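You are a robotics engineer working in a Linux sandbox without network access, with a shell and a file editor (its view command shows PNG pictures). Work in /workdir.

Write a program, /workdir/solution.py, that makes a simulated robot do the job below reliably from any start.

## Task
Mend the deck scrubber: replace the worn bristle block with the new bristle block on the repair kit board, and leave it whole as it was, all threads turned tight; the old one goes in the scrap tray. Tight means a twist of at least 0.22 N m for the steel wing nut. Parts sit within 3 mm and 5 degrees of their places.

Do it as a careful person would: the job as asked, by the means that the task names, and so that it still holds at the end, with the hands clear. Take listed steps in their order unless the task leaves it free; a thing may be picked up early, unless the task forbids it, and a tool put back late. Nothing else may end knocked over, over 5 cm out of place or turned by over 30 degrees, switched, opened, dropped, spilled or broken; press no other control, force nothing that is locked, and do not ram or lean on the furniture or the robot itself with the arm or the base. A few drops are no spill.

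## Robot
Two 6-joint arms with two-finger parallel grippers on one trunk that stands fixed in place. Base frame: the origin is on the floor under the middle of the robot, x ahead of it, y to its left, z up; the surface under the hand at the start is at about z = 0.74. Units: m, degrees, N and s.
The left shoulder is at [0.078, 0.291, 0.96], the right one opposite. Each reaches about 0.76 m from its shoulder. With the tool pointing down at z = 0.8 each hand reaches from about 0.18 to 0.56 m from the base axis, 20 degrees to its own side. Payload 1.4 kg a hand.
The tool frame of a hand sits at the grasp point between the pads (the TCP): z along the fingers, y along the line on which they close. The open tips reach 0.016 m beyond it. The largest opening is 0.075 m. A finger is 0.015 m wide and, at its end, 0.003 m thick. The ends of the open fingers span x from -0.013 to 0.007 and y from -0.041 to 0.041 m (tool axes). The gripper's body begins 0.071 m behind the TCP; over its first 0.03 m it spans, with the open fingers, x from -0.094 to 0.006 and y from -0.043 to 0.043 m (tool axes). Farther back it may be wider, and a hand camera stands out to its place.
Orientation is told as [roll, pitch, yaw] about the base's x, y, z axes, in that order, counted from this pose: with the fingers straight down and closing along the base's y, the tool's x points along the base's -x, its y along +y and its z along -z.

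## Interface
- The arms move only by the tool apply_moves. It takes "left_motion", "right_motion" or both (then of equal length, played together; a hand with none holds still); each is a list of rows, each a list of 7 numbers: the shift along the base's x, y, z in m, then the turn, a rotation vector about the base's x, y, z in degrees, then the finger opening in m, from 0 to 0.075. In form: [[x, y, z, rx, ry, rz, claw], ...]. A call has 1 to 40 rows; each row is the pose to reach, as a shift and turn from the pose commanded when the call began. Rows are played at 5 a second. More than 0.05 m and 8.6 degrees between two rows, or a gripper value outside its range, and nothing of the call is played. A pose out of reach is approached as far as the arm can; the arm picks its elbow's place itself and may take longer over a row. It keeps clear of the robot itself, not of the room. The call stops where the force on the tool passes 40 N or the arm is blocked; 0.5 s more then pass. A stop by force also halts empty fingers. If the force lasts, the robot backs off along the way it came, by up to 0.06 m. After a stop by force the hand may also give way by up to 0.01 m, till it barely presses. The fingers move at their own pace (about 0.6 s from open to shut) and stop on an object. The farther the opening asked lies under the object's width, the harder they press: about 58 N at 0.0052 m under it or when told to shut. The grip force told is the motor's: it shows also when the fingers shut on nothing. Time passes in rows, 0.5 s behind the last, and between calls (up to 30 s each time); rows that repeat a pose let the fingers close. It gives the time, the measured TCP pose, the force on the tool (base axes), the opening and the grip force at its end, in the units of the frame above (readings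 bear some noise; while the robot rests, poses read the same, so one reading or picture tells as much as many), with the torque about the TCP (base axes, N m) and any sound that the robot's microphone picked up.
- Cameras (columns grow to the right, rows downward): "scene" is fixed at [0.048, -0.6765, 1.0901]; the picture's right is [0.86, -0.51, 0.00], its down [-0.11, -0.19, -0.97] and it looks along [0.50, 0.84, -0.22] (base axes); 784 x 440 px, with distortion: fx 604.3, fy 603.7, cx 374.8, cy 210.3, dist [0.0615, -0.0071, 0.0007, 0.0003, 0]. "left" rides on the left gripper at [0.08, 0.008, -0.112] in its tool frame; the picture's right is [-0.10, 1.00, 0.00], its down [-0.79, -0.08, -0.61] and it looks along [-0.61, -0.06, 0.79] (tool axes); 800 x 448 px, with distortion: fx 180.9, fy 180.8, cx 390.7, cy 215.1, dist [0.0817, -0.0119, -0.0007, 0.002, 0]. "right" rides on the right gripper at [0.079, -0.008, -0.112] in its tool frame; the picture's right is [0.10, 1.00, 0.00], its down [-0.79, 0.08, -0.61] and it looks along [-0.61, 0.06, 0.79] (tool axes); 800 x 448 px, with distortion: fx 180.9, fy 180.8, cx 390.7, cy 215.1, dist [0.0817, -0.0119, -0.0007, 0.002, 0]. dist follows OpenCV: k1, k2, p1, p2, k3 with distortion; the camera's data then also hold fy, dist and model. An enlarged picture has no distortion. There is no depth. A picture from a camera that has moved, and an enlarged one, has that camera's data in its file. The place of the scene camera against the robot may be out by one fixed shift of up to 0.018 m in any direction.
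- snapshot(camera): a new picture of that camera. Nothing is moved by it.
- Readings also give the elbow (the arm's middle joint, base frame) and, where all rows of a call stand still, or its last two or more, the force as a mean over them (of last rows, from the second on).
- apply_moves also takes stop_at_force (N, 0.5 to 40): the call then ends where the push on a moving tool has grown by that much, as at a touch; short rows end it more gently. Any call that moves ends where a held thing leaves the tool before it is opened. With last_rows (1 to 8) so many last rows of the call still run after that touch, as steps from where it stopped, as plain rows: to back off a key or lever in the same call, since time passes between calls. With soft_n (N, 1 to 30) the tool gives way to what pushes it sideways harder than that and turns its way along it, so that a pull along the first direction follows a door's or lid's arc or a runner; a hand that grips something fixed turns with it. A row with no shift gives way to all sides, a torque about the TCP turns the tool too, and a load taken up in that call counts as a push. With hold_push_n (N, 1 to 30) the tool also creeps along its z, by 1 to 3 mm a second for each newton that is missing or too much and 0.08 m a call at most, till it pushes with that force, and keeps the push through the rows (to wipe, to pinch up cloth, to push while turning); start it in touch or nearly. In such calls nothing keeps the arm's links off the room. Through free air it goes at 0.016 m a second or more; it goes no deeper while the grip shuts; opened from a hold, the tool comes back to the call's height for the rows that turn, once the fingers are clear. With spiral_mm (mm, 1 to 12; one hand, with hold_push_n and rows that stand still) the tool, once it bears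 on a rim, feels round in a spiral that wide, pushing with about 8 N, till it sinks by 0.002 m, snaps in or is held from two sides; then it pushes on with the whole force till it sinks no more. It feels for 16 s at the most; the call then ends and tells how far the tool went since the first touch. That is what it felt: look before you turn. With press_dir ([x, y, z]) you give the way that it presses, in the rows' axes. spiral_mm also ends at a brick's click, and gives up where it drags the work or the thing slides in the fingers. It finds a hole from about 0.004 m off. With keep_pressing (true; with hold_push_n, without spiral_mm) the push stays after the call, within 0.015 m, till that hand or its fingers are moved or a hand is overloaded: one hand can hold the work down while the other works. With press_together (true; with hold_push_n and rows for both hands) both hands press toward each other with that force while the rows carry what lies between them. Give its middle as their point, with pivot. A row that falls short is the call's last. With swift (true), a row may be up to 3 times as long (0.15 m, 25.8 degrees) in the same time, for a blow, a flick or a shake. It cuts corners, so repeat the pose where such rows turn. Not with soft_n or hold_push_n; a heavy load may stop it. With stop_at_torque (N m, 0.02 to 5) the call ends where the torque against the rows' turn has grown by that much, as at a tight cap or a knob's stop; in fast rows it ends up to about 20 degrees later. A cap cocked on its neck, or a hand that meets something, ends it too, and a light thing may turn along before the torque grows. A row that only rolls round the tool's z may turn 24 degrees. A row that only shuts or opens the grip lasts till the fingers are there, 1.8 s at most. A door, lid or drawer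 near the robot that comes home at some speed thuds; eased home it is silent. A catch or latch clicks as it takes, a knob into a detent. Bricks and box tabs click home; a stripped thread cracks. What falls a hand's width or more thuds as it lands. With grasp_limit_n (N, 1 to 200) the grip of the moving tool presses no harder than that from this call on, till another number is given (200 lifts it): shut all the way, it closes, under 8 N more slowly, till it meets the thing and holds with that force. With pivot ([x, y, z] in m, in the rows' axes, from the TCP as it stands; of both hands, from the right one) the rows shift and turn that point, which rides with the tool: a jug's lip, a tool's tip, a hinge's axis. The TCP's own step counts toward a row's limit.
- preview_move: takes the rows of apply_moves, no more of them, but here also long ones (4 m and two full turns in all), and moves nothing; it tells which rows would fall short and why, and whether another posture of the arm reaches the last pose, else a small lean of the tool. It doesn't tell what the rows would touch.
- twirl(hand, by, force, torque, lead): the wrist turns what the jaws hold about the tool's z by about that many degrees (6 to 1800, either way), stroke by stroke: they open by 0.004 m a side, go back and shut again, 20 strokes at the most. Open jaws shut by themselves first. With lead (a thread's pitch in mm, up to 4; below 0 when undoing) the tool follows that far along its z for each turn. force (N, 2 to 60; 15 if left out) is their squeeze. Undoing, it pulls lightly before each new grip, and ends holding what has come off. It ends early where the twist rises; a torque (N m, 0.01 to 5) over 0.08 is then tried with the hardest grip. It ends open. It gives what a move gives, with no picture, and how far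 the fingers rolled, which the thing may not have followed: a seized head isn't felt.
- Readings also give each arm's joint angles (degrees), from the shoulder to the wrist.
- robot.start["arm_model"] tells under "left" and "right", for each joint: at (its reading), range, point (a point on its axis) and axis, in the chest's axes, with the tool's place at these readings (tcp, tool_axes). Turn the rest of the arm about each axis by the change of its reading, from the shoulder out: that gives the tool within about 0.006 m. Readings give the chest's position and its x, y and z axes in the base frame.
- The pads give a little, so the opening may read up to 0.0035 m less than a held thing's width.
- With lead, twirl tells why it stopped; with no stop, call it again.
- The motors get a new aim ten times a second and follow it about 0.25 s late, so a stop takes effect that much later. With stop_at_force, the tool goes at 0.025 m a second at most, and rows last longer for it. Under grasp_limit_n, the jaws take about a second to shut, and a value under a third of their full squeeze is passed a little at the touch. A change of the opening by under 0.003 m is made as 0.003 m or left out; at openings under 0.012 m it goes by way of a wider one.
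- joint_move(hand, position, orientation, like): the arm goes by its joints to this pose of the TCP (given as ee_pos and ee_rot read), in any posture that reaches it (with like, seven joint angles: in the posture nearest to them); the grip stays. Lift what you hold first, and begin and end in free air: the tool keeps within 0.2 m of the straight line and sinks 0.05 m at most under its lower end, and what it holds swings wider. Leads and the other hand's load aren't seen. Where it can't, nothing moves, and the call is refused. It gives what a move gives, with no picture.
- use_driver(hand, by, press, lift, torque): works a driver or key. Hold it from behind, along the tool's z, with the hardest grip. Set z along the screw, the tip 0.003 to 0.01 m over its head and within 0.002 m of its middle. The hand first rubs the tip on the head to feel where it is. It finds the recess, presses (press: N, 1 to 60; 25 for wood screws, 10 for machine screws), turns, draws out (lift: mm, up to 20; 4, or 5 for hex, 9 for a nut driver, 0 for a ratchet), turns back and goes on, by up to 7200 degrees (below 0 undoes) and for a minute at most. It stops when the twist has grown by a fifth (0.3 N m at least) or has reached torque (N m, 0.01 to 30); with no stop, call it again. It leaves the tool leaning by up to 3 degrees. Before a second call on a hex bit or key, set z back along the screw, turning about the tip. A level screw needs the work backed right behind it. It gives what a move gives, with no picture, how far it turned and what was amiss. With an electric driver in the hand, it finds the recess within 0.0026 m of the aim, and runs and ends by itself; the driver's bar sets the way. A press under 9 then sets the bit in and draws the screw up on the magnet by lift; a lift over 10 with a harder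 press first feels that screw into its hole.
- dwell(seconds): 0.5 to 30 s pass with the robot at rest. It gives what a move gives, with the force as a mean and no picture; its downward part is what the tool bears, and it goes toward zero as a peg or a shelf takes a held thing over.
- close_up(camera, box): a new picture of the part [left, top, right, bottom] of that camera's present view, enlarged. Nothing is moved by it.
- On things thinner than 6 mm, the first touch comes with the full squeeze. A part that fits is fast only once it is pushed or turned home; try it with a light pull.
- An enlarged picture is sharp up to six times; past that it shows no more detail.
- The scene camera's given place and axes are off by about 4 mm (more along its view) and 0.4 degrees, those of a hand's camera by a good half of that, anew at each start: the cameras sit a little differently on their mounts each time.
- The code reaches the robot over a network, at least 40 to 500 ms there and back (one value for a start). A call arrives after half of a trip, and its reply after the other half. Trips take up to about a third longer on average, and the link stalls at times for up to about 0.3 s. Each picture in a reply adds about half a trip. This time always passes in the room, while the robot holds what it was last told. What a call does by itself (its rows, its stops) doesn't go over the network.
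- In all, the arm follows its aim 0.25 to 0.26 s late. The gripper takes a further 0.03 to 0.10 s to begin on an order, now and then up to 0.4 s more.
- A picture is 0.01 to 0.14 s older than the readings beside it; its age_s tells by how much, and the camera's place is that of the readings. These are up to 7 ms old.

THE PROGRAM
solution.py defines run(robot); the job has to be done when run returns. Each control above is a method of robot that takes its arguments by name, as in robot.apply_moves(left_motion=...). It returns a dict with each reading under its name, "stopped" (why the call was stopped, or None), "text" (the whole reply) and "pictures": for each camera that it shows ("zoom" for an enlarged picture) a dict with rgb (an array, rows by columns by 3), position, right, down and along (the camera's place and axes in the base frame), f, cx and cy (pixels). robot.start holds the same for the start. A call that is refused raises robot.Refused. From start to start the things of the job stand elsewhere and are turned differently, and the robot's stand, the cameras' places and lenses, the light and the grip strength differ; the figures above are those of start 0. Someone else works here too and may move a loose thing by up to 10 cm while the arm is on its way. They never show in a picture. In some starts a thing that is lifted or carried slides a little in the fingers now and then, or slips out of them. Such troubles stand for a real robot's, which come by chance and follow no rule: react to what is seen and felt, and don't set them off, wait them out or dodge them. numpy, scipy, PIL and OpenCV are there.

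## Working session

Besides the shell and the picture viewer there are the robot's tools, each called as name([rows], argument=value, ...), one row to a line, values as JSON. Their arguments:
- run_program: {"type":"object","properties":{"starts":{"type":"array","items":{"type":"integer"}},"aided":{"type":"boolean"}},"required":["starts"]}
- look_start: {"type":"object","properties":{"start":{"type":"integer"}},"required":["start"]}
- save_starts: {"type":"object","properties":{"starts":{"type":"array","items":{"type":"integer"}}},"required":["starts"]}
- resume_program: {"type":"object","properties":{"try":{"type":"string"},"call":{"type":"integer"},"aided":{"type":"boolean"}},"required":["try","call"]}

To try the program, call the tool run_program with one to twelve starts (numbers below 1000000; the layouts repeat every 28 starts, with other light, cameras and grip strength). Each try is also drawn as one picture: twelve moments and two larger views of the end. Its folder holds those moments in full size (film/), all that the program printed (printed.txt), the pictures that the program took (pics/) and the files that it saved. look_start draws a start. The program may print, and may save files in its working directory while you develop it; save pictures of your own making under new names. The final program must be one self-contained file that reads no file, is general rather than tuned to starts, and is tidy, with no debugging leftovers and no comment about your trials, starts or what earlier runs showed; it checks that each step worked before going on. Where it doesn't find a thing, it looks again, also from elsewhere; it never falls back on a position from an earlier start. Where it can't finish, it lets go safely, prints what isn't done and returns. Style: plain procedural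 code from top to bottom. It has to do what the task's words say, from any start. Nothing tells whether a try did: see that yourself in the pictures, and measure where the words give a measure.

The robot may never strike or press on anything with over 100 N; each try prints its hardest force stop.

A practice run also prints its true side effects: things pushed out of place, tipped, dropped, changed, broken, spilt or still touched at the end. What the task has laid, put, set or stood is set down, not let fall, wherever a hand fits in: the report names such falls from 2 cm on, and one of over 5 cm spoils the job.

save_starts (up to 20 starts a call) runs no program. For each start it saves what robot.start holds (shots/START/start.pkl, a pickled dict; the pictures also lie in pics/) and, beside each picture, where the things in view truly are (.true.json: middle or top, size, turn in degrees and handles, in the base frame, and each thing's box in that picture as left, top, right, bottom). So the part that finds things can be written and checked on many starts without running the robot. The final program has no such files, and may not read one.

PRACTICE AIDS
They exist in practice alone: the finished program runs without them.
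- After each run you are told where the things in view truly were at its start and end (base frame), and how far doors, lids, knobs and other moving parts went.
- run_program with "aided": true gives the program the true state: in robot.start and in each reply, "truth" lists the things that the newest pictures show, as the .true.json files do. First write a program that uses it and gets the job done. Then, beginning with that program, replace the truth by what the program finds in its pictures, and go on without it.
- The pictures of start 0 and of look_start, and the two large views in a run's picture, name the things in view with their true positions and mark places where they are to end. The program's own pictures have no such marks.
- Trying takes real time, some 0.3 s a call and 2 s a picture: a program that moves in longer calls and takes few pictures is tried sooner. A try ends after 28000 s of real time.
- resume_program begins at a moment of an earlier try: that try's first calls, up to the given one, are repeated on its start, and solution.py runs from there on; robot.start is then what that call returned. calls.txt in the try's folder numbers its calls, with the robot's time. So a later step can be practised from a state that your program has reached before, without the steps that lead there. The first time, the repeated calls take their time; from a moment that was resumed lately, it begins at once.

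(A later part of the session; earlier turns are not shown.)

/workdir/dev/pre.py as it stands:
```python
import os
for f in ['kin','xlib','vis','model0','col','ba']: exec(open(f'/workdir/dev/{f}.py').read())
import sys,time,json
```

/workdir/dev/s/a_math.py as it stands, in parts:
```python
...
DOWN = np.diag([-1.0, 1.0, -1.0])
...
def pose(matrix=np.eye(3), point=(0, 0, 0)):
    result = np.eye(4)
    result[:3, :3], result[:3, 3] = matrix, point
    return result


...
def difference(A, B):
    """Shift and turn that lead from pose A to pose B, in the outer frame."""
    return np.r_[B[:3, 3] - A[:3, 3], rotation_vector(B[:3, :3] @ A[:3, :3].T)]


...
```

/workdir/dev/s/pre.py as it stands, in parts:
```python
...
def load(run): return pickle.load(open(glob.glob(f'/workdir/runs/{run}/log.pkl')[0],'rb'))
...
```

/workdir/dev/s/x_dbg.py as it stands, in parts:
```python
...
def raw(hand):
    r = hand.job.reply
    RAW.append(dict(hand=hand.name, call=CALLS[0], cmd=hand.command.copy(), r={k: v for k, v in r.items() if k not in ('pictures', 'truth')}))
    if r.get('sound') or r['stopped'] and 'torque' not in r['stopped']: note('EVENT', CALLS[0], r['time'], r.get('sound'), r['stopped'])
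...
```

```bash
cd /workdir/dev/s; sed -n '/===== scrap_worn/,/===== fit_new/p' /workdir/runs/038_start17/notes.txt | grep -v '^      #' | cut -c1-220 | head -90
```

```text
===== scrap_worn_block 416.1
look left [ -5.26  25.54 -30.09 -11.94  -0.96   0.38] [0.51 0.5  0.53] 168
tray [ 32. 242.   0.   0.   0.   0.] 0.74
TROUBLE a block is out of reach 419.9
CHECKPOINT trouble259 call 259 t 419.9
look left [  7.45 -29.6   34.99   9.15   2.55  -1.43] [0.4  0.58 0.61] 151
tray [ 32. 234.   0.   0.   0.   0.] 0.94
look left [-15.94  -1.88  -1.26   1.62  -0.07  -2.57] [0.12 0.11 0.12 0.13 0.12 0.11 0.16 0.13 0.11 0.12] 1055
TROUBLE the left hand has lost sight of the holder 425.5
CHECKPOINT trouble264 call 264 t 425.5
holder left [450.7   -4.74 749.  ] 42.0 0.57
look left [ 12.35 -21.58 -16.22   3.87   1.85  -1.57] [0.37 0.54 0.54] 611
look left [ 4.04 -0.32 22.46  0.05 -0.29  0.22] [0.39 0.6  0.27] 199
tray [ 28. 236.   0.   0.   0.   0.] 0.94
look left [ 2.02 -4.93  0.56  3.7  -3.05  2.13] [0.11 0.11 0.13 0.17 0.12 0.12 0.14 0.13 0.12 0.14] 976
TROUBLE the left hand has lost sight of the holder 437.0
CHECKPOINT trouble272 call 272 t 437.0
holder left [429.73   3.55 749.  ] 42.0 0.57
look left [  1.47  -8.39 -10.68   0.5   -0.13  -0.53] [0.42 0.56 0.56] 620
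look left [ 5.49  1.54 15.5  -0.83 -0.28  0.33] [0.42 0.61 0.26] 198
tray [ 28. 236.   0.   0.   0.   0.] 0.92
look left [-12.     4.16  -9.5   -1.47   0.17  -3.02] [0.12 0.1  0.12 0.12 0.1  0.12 0.19 0.14 0.12 0.13] 1078
TROUBLE the left hand has lost sight of the holder 448.4
CHECKPOINT trouble280 call 280 t 448.4
holder left [434.51  -0.43 749.  ] 44.0 0.56
look left [-2.55 -8.37 -7.74  0.91  0.19  0.9 ] [0.41 0.55 0.55] 610
look left [ 3.46  0.87 12.96 -0.67 -0.31  0.15] [0.46 0.59 0.59] 176
tray [ 30. 236.   0.   0.   0.   0.] 0.93
look left [-10.22   3.62 -12.26   0.31  -1.08  -0.16] [0.13 0.13 0.18 0.11 0.12 0.09 0.38 0.15 0.12 0.14] 1066
TROUBLE the left hand has lost sight of the holder 459.8
CHECKPOINT trouble288 call 288 t 459.8
holder left [436.85   5.76 749.  ] 40.0 0.52
look left [ 8.7  -8.29 -5.61  0.7   0.55 -3.06] [0.41 0.54 0.54] 608
look left [ 2.45  2.28 10.86 -0.88 -0.33  0.18] [0.46 0.58 0.6 ] 185
tray [ 28. 234.   0.   0.   0.   0.] 0.92
look left [-10.07   3.43 -12.24   0.4   -1.94  -0.38] [0.1  0.13 0.21 0.13 0.12 0.16 0.5 ] 1053
look left [ 0.16  1.1  -0.92 -0.69  0.67 -0.42] [0.43 0.44 0.43 0.44 0.44 0.44 0.23 0.23 0.25 0.25] 1020
   descend [-0.49  0.31 -0.72]
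slide 14 t 480.7 tip [ 25.47 -28.4   26.82] yaw -0.33 lag [-2.83  0.01 -1.22] F [-1.15  9.46  0.2 ] w 32.6 15.5  
slide -6 t 482.4 tip [  5.49 -28.41  27.71] yaw -0.02 lag [-3.59  0.21 -0.4 ] F [ 1.99 -8.88  0.4 ] w 32.6 15.5  
slide -31 t 484.4 tip [-22.04 -28.25  28.88] yaw -0.23 lag [-1.96  0.24  0.87] F [ 0.02  3.18 -2.2 ] w 32.6 15.5  
look left [ 0.61 -1.82 -1.98  0.95 -1.43  0.81] [0.5  0.51 0.29] 690
see worn block [-29.58 -29.16   8.69   0.14   1.61   0.5 ] 0.5
see worn block [-29.84 -29.     7.36   0.44   3.54   0.72] 0.5
see worn block [-30.01 -28.96   6.99   0.52   4.23   0.75] 0.51
   held worn block [ 0.86  0.25 -4.48 -0.06  4.79  0.23] all [ 0.38  0.19 -4.03  0.08  4.69  0.23] w 32.0 at [-30.01 -28.96   6.99] 0.51
look left [-2.14  0.69  0.46  0.13 -0.36 -0.2 ] [0.57 0.55 0.28] 552
see worn block [-60.51 -25.8   44.84  -0.41  -4.04  -0.69] 0.58
   held worn block [ 0.37 -0.36  3.38 -0.58 -4.74 -0.54] all [ 1.02 -0.17 -0.7  -0.51 -0.04 -0.29] w 32.0 at [-60.51 -25.8   44.84] 0.58
see worn block [-61.34   3.17  43.09   0.12   0.31  -0.43] 0.59
   held worn block [-0.02 -0.01 -0.03 -0.01  0.11  0.02] all [ 1.   -0.18 -0.73 -0.52  0.06 -0.27] w 32.0 at [-61.34   3.17  43.09] 0.59
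see worn block [-57.97  56.03  44.19   0.58   0.44  -0.18] 0.62
   held worn block [-0.09  0.22 -0.06  0.56  0.14  0.09] all [ 0.91  0.04 -0.79  0.03  0.2  -0.18] w 32.0 at [-57.97  56.03  44.19] 0.62
see worn block [-55.88 110.94  44.6    0.37   0.72  -0.  ] 0.61
   held worn block [ 0.17  0.13 -0.68  0.18  0.58  0.12] all [ 1.07  0.17 -1.47  0.21  0.78 -0.06] w 32.0 at [-55.88 110.94  44.6 ] 0.61
see worn block [-55.82 164.77  45.62  -0.53  -0.39  -0.45] 0.61
   held worn block [-0.38 -0.32  1.01 -0.61 -0.61 -0.46] all [ 0.71 -0.16 -0.46 -0.4   0.17 -0.52] w 32.0 at [-55.82 164.77  45.62] 0.61
tray [ 24. 254.   0.   0.   0.  12.] 0.66
see worn block [-13.59 200.17  41.16   0.1   -0.21   0.05] 0.66
   held worn block [ 0.17  0.04 -0.39  0.15  0.16  0.13] all [ 0.88 -0.12 -0.86 -0.24  0.33 -0.39] w 32.0 at [-13.59 200.17  41.16] 0.66
see worn block [ 28.43 234.44  42.11   0.2    0.07   0.43] 0.7
   held worn block [ 0.17  0.1  -0.24  0.16 -0.03  0.15] all [ 1.05 -0.03 -1.1  -0.09  0.3  -0.24] w 32.0 at [ 28.43 234.44  42.11] 0.7
lowered [1.7, 2.2, 1.3, 1.9, 3.6, 8.5, 22.2] t 511.4 tip [ 36.33 233.72   7.98] yaw 0.06 lag [-1.51 -1.02 -4.53] F [-1.72  1.1  22.2 ] w 32.0 51.7  
   set down worn block [ 28.48 233.71  -8.67   0.01  -0.05  -0.15]
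see worn block [ 28.51 234.26  -7.02   0.38  -0.63   2.72] 0.67
look left [ 8.35 -8.39 15.32 -0.4   1.64 -0.53] [0.36 0.4  0.36 0.41 0.58] 174
tray [ 30. 234.   0.   0.   0.   0.] 0.95
CHECKPOINT scrap_worn_block call 343 t 517.9
===== fit_new_block 517.9
```

```bash
cd /workdir/dev/s; sed -n '/===== put_bar_back/,/===== put_nut_back/p' /workdir/runs/038_start39/notes.txt | cut -c1-220 | head -90
```

```text
===== put_bar_back 591.1
look left [-7.15  3.61 -7.85 -3.54 -0.26 -3.1 ] [0.34 0.34 0.4  0.29 0.32 0.35 0.43 0.28 0.35 0.34] 564
      #146 c424 t601
see clamp bar [-73.42   1.08   0.42  -0.53   1.32  -0.69] 0.33
      #147 c424 t601
TROUBLE the clamp bar is not where it was 601.1
CHECKPOINT trouble424 call 424 t 601.1
look left [-13.96  -1.99 -31.82  -6.92  -7.94  -1.35] [0.25 0.26 0.24 0.27 0.25 0.27 0.28 0.26 0.28 0.27] 659
      #148 c427 t605
   merits [0.65 0.48 0.26]
see clamp bar [-99.78   0.43  -2.99 -28.    -1.57 174.95] 0.46
      #149 c427 t605
look left [  4.3   15.   -31.33  -9.29  -8.04  -4.17] [0.35 0.33 0.35 0.35 0.34 0.34 0.35 0.35 0.35 0.36] 593
      #150 c430 t610
TROUBLE the left hand has lost sight of the holder 610.3
CHECKPOINT trouble430 call 430 t 610.3
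holder left [509.6 -39.3 749. ] 46.0 0.62
look left [  6.89 -42.81   5.43  10.32   1.72   1.  ] [0.48 0.59 0.59] 509
      #151 c433 t615
look left [-6.9   9.17  0.69  2.73 -0.64  0.56] [0.23 0.24 0.25 0.36 0.22 0.58] 624
      #152 c436 t619
see clamp bar [-97.33   0.09  -3.46   3.28 -15.4    2.41] 0.12
      #153 c436 t619
TROUBLE the clamp bar is not where it was 618.6
CHECKPOINT trouble436 call 436 t 618.6
look left [ 9.32 -5.02 12.76  3.18  4.1   0.43] [0.47 0.47 0.46] 600
      #154 c439 t622
   merits [0.92 0.85 0.74]
see clamp bar [-79.4   -2.54   0.05  -0.28  -0.34  -0.09] 0.63
      #155 c439 t622
look left [-10.41   4.52 -11.82  -0.92  -2.37  -0.5 ] [0.19 0.21 0.55] 578
      #156 c441 t625
see clamp bar [-77.48   1.35  -0.13  -0.1    1.45  -0.44] 0.9
      #157 c441 t625
look left [-0.45 -0.87 -1.86 -0.25 -1.64  0.25] [0.52 0.51 0.51] 622
      #158 c443 t627
see clamp bar [-77.73   1.12  -0.6   -0.16   3.33  -0.19] 0.89
      #159 c443 t627
   descend [-1.01 -1.96 -0.14]
see clamp bar [-79.05   0.81  -0.13   0.13   2.64  -0.28] 0.84
      #160 c447 t632
   held clamp bar [-0.58 -1.57  0.65  0.65  2.01  0.01] all [-0.58 -1.57  0.65  0.65  2.01  0.01] w 21.8 at [-79.05   0.81  -0.13] 0.84
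look left [ 2.13  1.07 -1.12 -0.06 -0.41  0.18] [0.28 0.54 0.3 ] 666
      #161 c449 t635
see clamp bar [-77.36   3.96  36.08   0.09   1.24  -0.47] 0.83
      #162 c450 t635
   held clamp bar [-0.09 -0.06 -0.04  0.05  0.66 -0.  ] all [-0.66 -1.63  0.62  0.7   2.67  0.01] w 21.8 at [-77.36   3.96  36.08] 0.83
look left [-0.05  0.03  0.98 -0.31 -0.24 -0.  ] [0.55 0.55 0.4 ] 665
      #163 c452 t637
see clamp bar [-78.66   1.1   42.97  -0.03  -0.21  -0.72] 0.82
      #164 c453 t637
   held clamp bar [ 0.07  0.05  0.04 -0.01 -0.36 -0.  ] all [-0.59 -1.58  0.66  0.69  2.31  0.  ] w 21.8 at [-78.66   1.1   42.97] 0.82
see clamp bar [-67.    -0.76  41.37   0.14  -0.65   5.48] 0.83
      #165 c455 t639
   held clamp bar [ 0.09 -0.34 -0.13 -0.01 -0.77  0.  ] all [-0.51 -1.92  0.53  0.68  1.53  0.  ] w 21.8 at [-67.    -0.76  41.37] 0.83
see clamp bar [-38.72  -5.5   41.77  -0.01  -0.77  19.7 ] 0.83
      #166 c458 t641
   held clamp bar [ 0.16  0.08  0.11 -0.02 -0.94 -0.01] all [-0.35 -1.84  0.63  0.66  0.6  -0.02] w 21.8 at [-38.72  -5.5   41.77] 0.83
look left [-2.78 -1.71 -1.3  -0.12 -1.27  0.26] [0.54 0.55 0.55] 576
      #167 c465 t646
see clamp bar [-40.41  -9.41  36.84  -0.28   0.1   20.21] 0.79
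      #168 c466 t646
   held clamp bar [-0.11  0.14  0.04  0.06  0.73 -0.01] all [-0.46 -1.7   0.67  0.72  1.33 -0.03] w 21.8 at [-40.41  -9.41  36.84] 0.79
   hole [-1.37 -2.45 -0.67]
look left [ 0.46  0.04 -0.28 -0.1  -0.17 -0.02] [0.55 0.54 0.55] 559
      #169 c469 t649
see clamp bar [-38.39  -5.73  38.18  -0.01  -0.25  20.44] 0.79
      #170 c470 t649
   held clamp bar [ 0.2   1.17  0.86  0.18 -0.31 -0.05] all [-0.24 -0.54  1.54  0.89  1.02 -0.08] w 21.8 at [-38.39  -5.73  38.18] 0.79
   hole [1.08 1.38 0.28]
look left [ 0.08 -0.04  0.47 -0.03 -0.47  0.1 ] [0.55 0.55 0.55] 568
      #171 c474 t652
see clamp bar [-38.8   -6.85  38.56   0.17  -0.2   20.2 ] 0.78
      #172 c475 t652
   held clamp bar [ 0.   -0.07 -0.02  0.05 -0.06 -0.02] all [-0.24 -0.62  1.52  0.95  0.96 -0.1 ] w 21.8 at [-38.8   -6.85  38.56] 0.78
   hole [0.21 0.1  0.3 ]
look left [ 0.63 -0.22  0.7  -0.21  0.58 -0.03] [0.56 0.57 0.57] 593
      #173 c477 t655
see clamp bar [-38.89  -6.88  22.19   0.05   0.4   20.09] 0.79
      #174 c478 t655
   held clamp bar [ 0.07  0.8   0.52  0.09  0.3  -0.02] all [-0.16  0.17  2.05  1.03  1.26 -0.12] w 21.8 at [-38.89  -6.88  22.19] 0.79
look left [-1.64  0.98 -1.19  0.26 -0.44 -0.42] [0.52 0.51 0.53] 545
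      #175 c483 t661
see clamp bar [-37.61  -8.75   9.62  -1.6  -14.39  20.79] 0.87
      #176 c483 t661
look left [ 4.83  2.74 -1.95 -0.52 -0.19 -0.17] [0.37 0.31 0.33 0.66] 535
      #177 c487 t665
look left [ 0.46 -0.82 -0.09 -0.15  0.02 -0.07] [0.67 0.65 0.32] 468
      #178 c489 t666
   descend [-0.3  -1.83  0.41]
```

```bash
cd /workdir/dev/s; for r in 17 39; do sed -n '/===== fit_new/,/held new/p' /workdir/runs/038_start$r/notes.txt | cut -c1-160 | head -70; done
```

```text
===== fit_new_block 517.9
look right [-6.    0.74  5.02 -1.16 -2.06 -0.15] [0.57 0.57 0.58] 570
      #118 c346 t523
   merits [0.66 0.56 0.45]
see new block [ -12.   -220.94    0.03    0.47    0.21   34.1 ] 0.59
      #119 c346 t523
plan 0 40 0.0 False
see new block [   1.97 -208.05   -0.22    0.39   -0.26 -146.21] 0.53
      #120 c348 t528
   merit 0.52
plan 90 25 -45.0 True
see new block [ -13.75 -217.25    2.38    0.38    0.58   33.97] 0.58
      #121 c350 t532
   merit 0.69
plan 0 40 0.0 False
see new block [   2.96 -207.64   -0.05   -0.34    0.15 -146.45] 0.59
      #122 c352 t536
   merit 0.46
TROUBLE the fingers do not get hold of the new block 536.2
CHECKPOINT trouble352 call 352 t 536.2
plan 90 25 -45.0 True
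see new block [ -14.09 -216.58    3.71   -0.15    0.26   34.16] 0.59
      #123 c354 t541
   merit 0.69
plan 0 35 0.0 False
see new block [   1.78 -209.04   -0.06    0.06   -1.07 -146.47] 0.49
      #124 c356 t545
   merit 0.45
plan 90 25 -45.0 True
see new block [ -13.55 -217.24    3.62   -3.23   -0.73   34.13] 0.72
      #125 c358 t549
   merit 0.7
TROUBLE the fingers do not get hold of the new block 549.0
CHECKPOINT trouble358 call 358 t 549.0
plan 0 30 0.0 False
see new block [ -10.14 -217.33    1.26   -2.28   -0.56   33.92] 0.6
      #126 c360 t553
   merit 0.47
see new block [ -12.98 -217.92    0.63   -1.3    -0.09   33.73] 0.68
      #127 c362 t554
   merit 0.61
   descend [-0.17 -0.4   0.29]
see new block [ -11.71 -217.75    3.47   -0.97    0.17   33.96] 0.61
      #128 c367 t560
   held new block [ 0.38 -0.01  3.15  0.17  0.41  0.33] all [ 0.38 -0.01  3.15  0.17  0.41  0.33] w 32.3 at [ -11.71 -217.75    3.47] 0.61
===== fit_new_block 511.5
look right [-5.57  0.14  4.17 -1.54 -1.61 -0.12] [0.63 0.64 0.64] 544
      #111 c334 t516
   merits [0.74 0.61 0.47]
see new block [  10.34 -275.88    0.06   -0.26   -0.07  -22.23] 0.75
      #112 c334 t516
plan 0 35 0.0 False
see new block [  27.99 -280.85    2.87    1.22    1.09  157.43] 0.51
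      #113 c336 t520
   merit 0.54
plan 180 35 90.0 True
see new block [  27.25 -279.72    2.55    0.74    0.91  157.38] 0.66
      #114 c338 t522
   merit 0.47
see new block [  12.58 -274.17    3.75   -0.7     0.68  -22.55] 0.52
      #115 c340 t523
   merit 0.58
plan 0 35 0.0 False
see new block [  27.89 -279.48    2.98    0.14    0.76  157.46] 0.68
      #116 c342 t525
   merit 0.43
TROUBLE the fingers do not get hold of the new block 524.9
CHECKPOINT trouble342 call 342 t 524.9
plan 180 35 90.0 True
see new block [  10.61 -274.18    4.61   -0.89    0.06  -22.66] 0.76
      #117 c344 t527
   merit 0.49
plan 0 35 0.0 False
see new block [  27.11 -281.65    3.86    0.82    1.13  157.34] 0.53
      #118 c346 t528
   merit 0.45
plan 180 35 90.0 True
see new block [  26.17 -281.82    3.56    1.56    1.    157.28] 0.53
      #119 c348 t530
   merit 0.47
see new block [   8.3  -273.42    2.75   -0.91    0.96  -22.73] 0.74
      #120 c350 t532
   merit 0.52
TROUBLE the fingers do not get hold of the new block 531.5
CHECKPOINT trouble350 call 350 t 531.5
plan 0 35 0.0 False
see new block [  27.11 -281.53    3.98    1.65    1.26  157.28] 0.5
      #121 c353 t534
   merit 0.51
plan 180 35 90.0 True
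see new block [  26.57 -281.16    2.65    1.93    1.03  157.39] 0.56
      #122 c355 t536
   merit 0.46
see new block [   8.43 -272.9     2.6    -0.79    1.49  -22.78] 0.75
      #123 c357 t537
   merit 0.58
plan 0 35 0.0 False
see new block [  10.09 -273.03    3.13   -0.68    1.5   -22.69] 0.79
      #124 c359 t539
   merit 0.48
see new block [  10.41 -272.79    3.05   -0.88    1.06  -22.73] 0.62
      #125 c361 t540
   merit 0.56
   descend [-0.25  1.09 -0.5 ]
see new block [  10.03 -273.96    3.53   -0.74    0.22  -22.87] 0.71
      #126 c366 t546
   held new block [-2.14 -0.12 -0.06  0.09 -0.66 -0.02] all [-2.14 -0.12 -0.06  0.09 -0.66 -0.02] w 32.0 at [  10.03 -273.96    3.53] 0.71
```

```bash
cd /workdir/dev/s; grep -n "CHECKPOINT trouble" /workdir/runs/038_start21/notes.txt | head -3; cat > /tmp/q.py <<'E'
exec(open('/workdir/dev/s/pre.py').read())
R=pickle.load(open(f'/workdir/runs/{sys.argv[1]}/raw.pkl','rb'))
k=[i for i,e in enumerate(R) if 'out of reach' in e['r']['text']]
print(k)
for e in R[k[0]-2:k[0]+int(sys.argv[2])]:
    r=e['r']; n=e['hand']; p=np.array(r[n+'_ee_pos'])*1000
    Rm=Rotation.from_euler('xyz', r[n + '_ee_rot'], degrees=True).as_matrix() @ DOWN
    extra=[l for l in r['text'].split('\n') if not l.startswith(('left_','right_','time','chest'))]
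    print(e['call'],r['time'],'lag',difference(pose(Rm,p),e['cmd']),r[n+'_joint angles'],r['stopped'],' '.join(extra)[:400])
E
python3 /tmp/q.py 038_start21 14; python3 /tmp/q.py 038_start37 8
```

```text
558:CHECKPOINT trouble526 call 526 t 695.0
571:CHECKPOINT trouble547 call 547 t 713.9
575:CHECKPOINT trouble551 call 551 t 717.4
[390, 423, 424, 426, 428]
522 690.3 lag [ 1.21  1.04 -0.59  0.32  0.1   0.59] [34.2, 46.7, 0.0, 73.5, 52.0, 81.5, -55.0] None left joints allow a turn about the tool's z of: [60.0, -180.0]
523 691.3 lag [1.19 0.63 0.37 0.13 0.13 0.59] [36.2, 49.4, 0.0, 68.9, 53.7, 81.7, -53.0] None left joints allow a turn about the tool's z of: [60.0, -180.0]
525 693.6 lag [-9.91 19.28  4.52 10.79  4.71 -2.86] [41.5, 75.5, 0.0, 20.9, 80.1, 99.3, -44.6] None left hand out of reach, approached as far as the arm can: row 5 (row 5: joint 4 at its end (1 is at the shoulder); short by 0.005 m and 5.0 degrees) left joints allow a turn about the tool's z of: [70.0, 0.0]
526 695.0 lag [ 19.58 -24.1   -1.71  -6.58  -4.26   5.29] [36.3, 49.4, 0.0, 68.8, 61.7, 84.0, -58.1] None left joints allow a turn about the tool's z of: [60.0, -180.0]
527 697.2 lag [ 14.98 -19.72  -3.06  -5.83  -4.83   3.27] [45.6, 57.3, 0.0, 59.8, 75.8, 105.5, -51.5] None left joints allow a turn about the tool's z of: [60.0, -170.0]
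530 699.2 lag [ 15.7  -20.64  -2.48  -5.85  -5.04   3.26] [45.6, 58.3, 0.0, 58.3, 77.0, 105.6, -51.5] None left joints allow a turn about the tool's z of: [60.0, -170.0]
531 700.0 lag [ 16.72 -21.17  -3.59  -5.98  -5.3    3.26] [45.7, 58.4, 0.0, 58.6, 76.9, 105.6, -51.5] None left joints allow a turn about the tool's z of: [60.0, -170.0]
532 700.8 lag [ 16.75 -20.79  -4.2   -6.09  -5.28   3.35] [45.7, 58.7, 0.0, 58.6, 76.6, 105.6, -51.4] None left joints allow a turn about the tool's z of: [60.0, -170.0]
533 701.5 lag [ 16.97 -20.41  -4.5   -6.09  -5.28   3.35] [45.8, 58.9, 0.0, 58.9, 76.1, 105.6, -51.4] None left joints allow a turn about the tool's z of: [60.0, -170.0]
534 702.3 lag [ 17.09 -20.33  -4.51  -6.08  -5.29   3.25] [45.8, 59.1, 0.0, 59.1, 75.7, 105.6, -51.4] None left joints allow a turn about the tool's z of: [60.0, -170.0]
535 703.1 lag [ 16.91 -21.35  -4.12  -6.08  -5.29   3.25] [45.7, 59.4, 0.0, 59.5, 75.1, 105.6, -51.4] None left joints allow a turn about the tool's z of: [60.0, -170.0]
536 703.9 lag [ 16.03 -20.78  -4.03  -5.96  -5.12   3.22] [45.6, 59.7, 0.0, 59.6, 74.6, 105.6, -51.4] None left joints allow a turn about the tool's z of: [60.0, -170.0]
537 704.6 lag [ 16.65 -21.3   -3.83  -6.08  -5.29   3.25] [45.7, 60.0, 0.0, 59.8, 74.3, 105.6, -51.4] None left joints allow a turn about the tool's z of: [60.0, -170.0]
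538 705.4 lag [ 16.67 -21.32  -4.24  -6.08  -5.29   3.25] [45.7, 60.2, 0.0, 60.0, 73.8, 105.6, -51.4] None left joints allow a turn about the tool's z of: [60.0, -170.0]
539 706.2 lag [ 16.99 -20.74  -4.45  -6.08  -5.29   3.25] [45.7, 60.5, 0.0, 60.0, 73.5, 105.6, -51.4] None left joints allow a turn about the tool's z of: [60.0, -170.0]
540 707.0 lag [ 16.71 -20.36  -4.96  -5.97  -5.21   3.29] [45.8, 60.7, 0.0, 60.2, 73.0, 105.6, -51.3] None left joints allow a turn about the tool's z of: [60.0, -170.0]
[413, 415, 417, 419, 421, 423, 426]
560 974.7 lag [ 1.83  0.52  2.67 -0.18 -0.43  0.01] [36.5, 65.9, 0.0, 35.1, 80.4, 99.9, 78.6] None right joints allow a turn about the tool's z of: [30.0, -10.0]
561 976.1 lag [-0.44 -0.21  0.59 -0.16  0.27 -0.05] [36.5, 61.8, 0.0, 37.7, 81.6, 99.9, 78.6] None right joints allow a turn about the tool's z of: [30.0, -10.0]
562 980.0 lag [ 5.66  6.78  3.64  1.24  3.39 70.43] [38.7, 71.5, 0.0, 18.1, 85.9, 88.9, -18.4] None right hand out of reach, approached as far as the arm can: row 14 (row 14: joint 4 at its end (1 is at the shoulder); short by 0.002 m and 4.0 degrees) right joints allow a turn about the tool's z of: [10.0, -100.0]
563 983.8 lag [-0.6  -2.5   0.7  -0.22  0.2  -0.85] [36.7, 62.4, 0.0, 36.7, 81.7, 99.9, 77.9] None right joints allow a turn about the tool's z of: [30.0, -10.0]
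564 987.3 lag [ 4.96  2.18  2.84  0.44  3.99 88.11] [38.2, 72.4, 0.0, 16.2, 85.6, 90.8, -1.3] None right hand out of reach, approached as far as the arm can: row 12 (row 12: joint 4 at its end (1 is at the shoulder); short by 0.003 m and 7.0 degrees) right joints allow a turn about the tool's z of: [20.0, -10.0]
565 990.5 lag [ 1.2  -1.4   1.8  -0.54 -0.33 -0.53] [36.7, 61.9, 0.0, 38.0, 80.6, 99.3, 77.4] None right joints allow a turn about the tool's z of: [40.0, -10.0]
566 994.2 lag [10.06  5.08  5.64  2.    3.21 80.71] [38.6, 72.6, 0.0, 16.5, 86.8, 89.7, -8.2] None right hand out of reach, approached as far as the arm can: row 13 (row 13: joint 4 at its end (1 is at the shoulder); short by 0.003 m and 7.0 degrees) right joints allow a turn about the tool's z of: [130.0, -110.0]
567 997.6 lag [-1.5  -3.3  -1.9  -0.09  0.2  -0.73] [36.9, 63.5, 0.0, 34.5, 82.2, 99.3, 76.8] None right joints allow a turn about the tool's z of: [40.0, -10.0]
568 1000.5 lag [  5.36  -1.42   3.54   0.69   5.08 109.38] [37.8, 71.9, 0.0, 17.3, 85.2, 93.6, 19.4] None right hand out of reach, approached as far as the arm can: row 9 (row 9: joint 4 at its end (1 is at the shoulder); short by 0.003 m and 7.0 degrees) right joints allow a turn about the tool's z of: [100.0, 0.0]
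569 1003.1 lag [ 3.61  0.49  4.4  -0.15 -0.66 -0.75] [37.0, 62.6, 0.0, 37.3, 80.7, 98.8, 76.2] None right joints allow a turn about the tool's z of: [40.0, -10.0]
```

```bash
cd /workdir/runs; grep -h "^brass" 03[78]_*/notes.txt; for r in 038_*; do echo $r; grep -v '^      #' $r/notes.txt | head -8 | grep -v mount | cut -c1-150; done
```

```text
brass [2. 0. 2. 2.]
brass [2. 0. 2. 2.]
brass [2. 0. 2. 2.]
brass [2. 0. 2. 2.]
brass [2. 0. 2. 2.]
brass [2. 0. 2. 2.]
brass [2.   0.   2.   1.97]
brass [2. 0. 2. 2.]
brass [2. 0. 2. 2.]
brass [1.8 0.  2.  2. ]
brass [2. 0. 2. 2.]
brass [2. 0. 2. 2.]
brass [2. 0. 2. 2.]
brass [2. 0. 2. 2.]
brass [2. 0. 2. 2.]
brass [2. 0. 2. 2.]
brass [2. 0. 2. 2.]
brass [2. 0. 2. 2.]
brass [2. 0. 2. 2.]
brass [2. 0. 2. 2.]
brass [2. 0. 2. 2.]
brass [2. 1. 1. 1.]
brass [1.86 0.   2.   2.  ]
brass [2. 0. 2. 2.]
038_start12
holder left [463.  40. 749.] 0.0 0.36
look left [ -8.54 -11.57   1.66   2.9   -1.69   1.11] [0.68 0.69 0.68] 568
holder right [477.  73. 749.] 0.0 0.41
look right [ 5.54 19.01  0.9  -2.74  1.47 -1.2 ] [0.63 0.7  0.71] 561
brass [2. 0. 2. 2.]
nut hand left 7
038_start17
holder left [440.  30. 749.] 44.0 0.28
look left [ 6.95  9.47  0.69 -2.86  1.75  0.27] [0.5  0.59 0.59] 656
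holder right [443.  17. 749.] 50.0 0.38
look right [  7.49 -11.08   0.71   2.2    1.42   2.84] [0.53 0.71 0.71] 658
brass [2. 0. 2. 2.]
nut hand right 7
038_start19
holder left [473.  56. 749.] 0.0 0.32
look left [-0.25  6.49  1.28 -0.97  0.38  0.38] [0.7  0.69 0.69] 563
holder right [500.  63. 749.] -2.0 0.44
look right [19.82  8.77 -0.64 -0.98  3.45  0.56] [0.69 0.73 0.72] 528
brass [2. 0. 2. 2.]
nut hand left 7
038_start21
holder left [487.  33. 749.] 0.0 0.43
look left [15.89 -8.37 -1.51  2.33  3.   -0.8 ] [0.7 0.7 0.7] 555
holder right [457.  30. 749.] 2.0 0.27
look right [-15.43 -11.34   6.46   0.7   -3.64   1.02] [0.67 0.67 0.68] 560
brass [2. 0. 2. 2.]
nut hand left 7
038_start23
holder left [493.  42. 749.] -0.0 0.37
look left [21.23 -1.64  0.02  1.53  3.89 -2.54] [0.71 0.71 0.71] 553
holder right [473.  37. 749.] 2.0 0.3
look right [  1.86 -10.01   4.08   1.61  -0.83   3.07] [0.52 0.72 0.7 ] 520
brass [2. 0. 2. 2.]
nut hand left 7
038_start24
holder left [440.  24. 749.] 48.0 0.29
look left [-6.21  5.73  2.46 -3.21 -1.44  0.64] [0.52 0.67 0.67] 636
holder right [456.  23. 749.] 44.0 0.33
look right [13.91 -8.14  1.19  0.06  2.47  1.54] [0.63 0.7  0.69] 664
brass [2. 0. 2. 2.]
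nut hand right 7
038_start25
holder left [467.  47. 749.] 2.0 0.31
look left [-6.68 -6.62  2.24  0.1  -1.05  1.73] [0.68 0.66 0.66] 547
holder right [473.  56. 749.] 4.0 0.37
look right [ 9.52  1.56  1.34 -0.18  1.68  1.1 ] [0.7  0.7  0.71] 558
brass [2. 0. 2. 2.]
nut hand left 7
038_start26
holder left [470.  60. 749.] 2.0 0.38
look left [-6.41  4.77  1.82 -0.69 -1.49 -1.1 ] [0.7  0.69 0.69] 536
holder right [470.  53. 749.] 4.0 0.37
look right [ 5.06 -0.78  1.9   0.14  1.19  0.74] [0.72 0.73 0.73] 559
brass [2. 0. 2. 2.]
nut hand left 7
038_start27
holder left [476.  34. 749.] 0.0 0.37
look left [  4.73 -12.77   0.34   1.39   1.14   2.  ] [0.69 0.68 0.69] 563
holder right [477.  59. 749.] -2.0 0.35
look right [-3.39 11.01  3.52 -1.14  0.66 -2.22] [0.59 0.67 0.66] 536
brass [2. 0. 2. 2.]
nut hand left 7
038_start3
holder left [434.  13. 749.] 42.0 0.36
look left [-6.27 -1.1  -0.36 -0.59 -1.54  0.1 ] [0.47 0.65 0.64] 674
holder right [347. 100. 749.] 50.0 0.29
look right [ 8.6   0.31  0.08 -0.8   0.3   1.75] [0.32 0.64 0.63] 493
brass [2. 1. 1. 1.]
nut hand right 7
038_start37
holder left [466.  -3. 749.] 52.0 0.46
look left [ -2.7  -21.19  -2.08   4.44  -0.7    1.14] [0.47 0.65 0.65] 594
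holder right [430.  10. 749.] 50.0 0.32
look right [-2.3  -3.62  2.72  0.42 -1.27  3.  ] [0.52 0.69 0.69] 679
brass [1.86 0.   2.   2.  ]
nut hand right 7
038_start39
holder left [437.  16. 749.] 42.0 0.38
look left [-1.85  0.13 -0.25 -0.13 -0.43  0.3 ] [0.68 0.68 0.68] 666
holder right [434.  20. 749.] 46.0 0.46
look right [-4.55  8.86  1.87 -1.47 -0.46 -0.09] [0.73 0.72 0.73] 684
brass [2. 0. 2. 2.]
nut hand right 7
```

```bash
cd /workdir/runs; python3 - <<'E'
import re,glob,collections
C=collections.defaultdict(list)
for f in sorted(glob.glob('03[78]_*/notes.txt')):
    step='ready'
    for l in open(f):
        if l.startswith('====='): step=l.split()[1]
        if l.startswith('look'):
            m=re.findall(r'\[([^\]]*)\]',l); s=max(map(float,m[1].split())); n=int(l.split()[-1]); C[step].append((n,s,f[:12]))
import numpy as np
for k,v in C.items():
    n=np.array([x[0] for x in v]); s=np.array([x[1] for x in v])
    print(k,len(v),'count',np.sort(n)[:40:2],'score',np.sort(s)[:30:2])
E
```

```text
ready 48 count [493 524 528 536 537 549 553 558 560 562 563 564 566 572 603 634 637 645
 657 664] score [0.57 0.61 0.64 0.65 0.67 0.67 0.67 0.68 0.68 0.69 0.69 0.69 0.69 0.7
 0.7 ]
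take_nut_off 1006 count [280 283 285 286 286 288 288 290 291 292 292 292 293 293 294 295 295 296
 296 297] score [0.29 0.52 0.53 0.54 0.54 0.54 0.55 0.55 0.55 0.55 0.56 0.56 0.56 0.56
 0.57]
take_bar_off 193 count [415 422 424 426 429 436 437 444 446 450 455 465 505 510 516 526 528 530
 537 538] score [0.38 0.44 0.48 0.49 0.49 0.5  0.51 0.51 0.52 0.52 0.52 0.52 0.52 0.52
 0.52]
scrap_worn_block 152 count [141 150 158 168 171 172 174 178 185 198 209 475 487 496 498 502 509 513
 527 529] score [0.16 0.18 0.24 0.28 0.43 0.44 0.45 0.47 0.47 0.48 0.48 0.48 0.48 0.49
 0.49]
fit_new_block 194 count [313 336 344 351 357 362 369 382 383 388 393 400 411 443 448 462 467 473
 505 510] score [0.21 0.21 0.29 0.31 0.42 0.44 0.46 0.47 0.47 0.48 0.48 0.48 0.48 0.49
 0.49]
put_bar_back 388 count [207 229 310 314 317 324 328 329 336 341 386 395 411 414 418 423 424 425
 426 433] score [0.28 0.36 0.39 0.43 0.44 0.47 0.51 0.51 0.52 0.52 0.53 0.53 0.53 0.53
 0.53]
put_nut_back 435 count [399 403 405 406 407 407 408 408 409 409 410 411 412 412 413 413 414 414
 414 414] score [0.52 0.52 0.53 0.54 0.54 0.54 0.54 0.55 0.55 0.55 0.55 0.55 0.56 0.56
 0.56]
```

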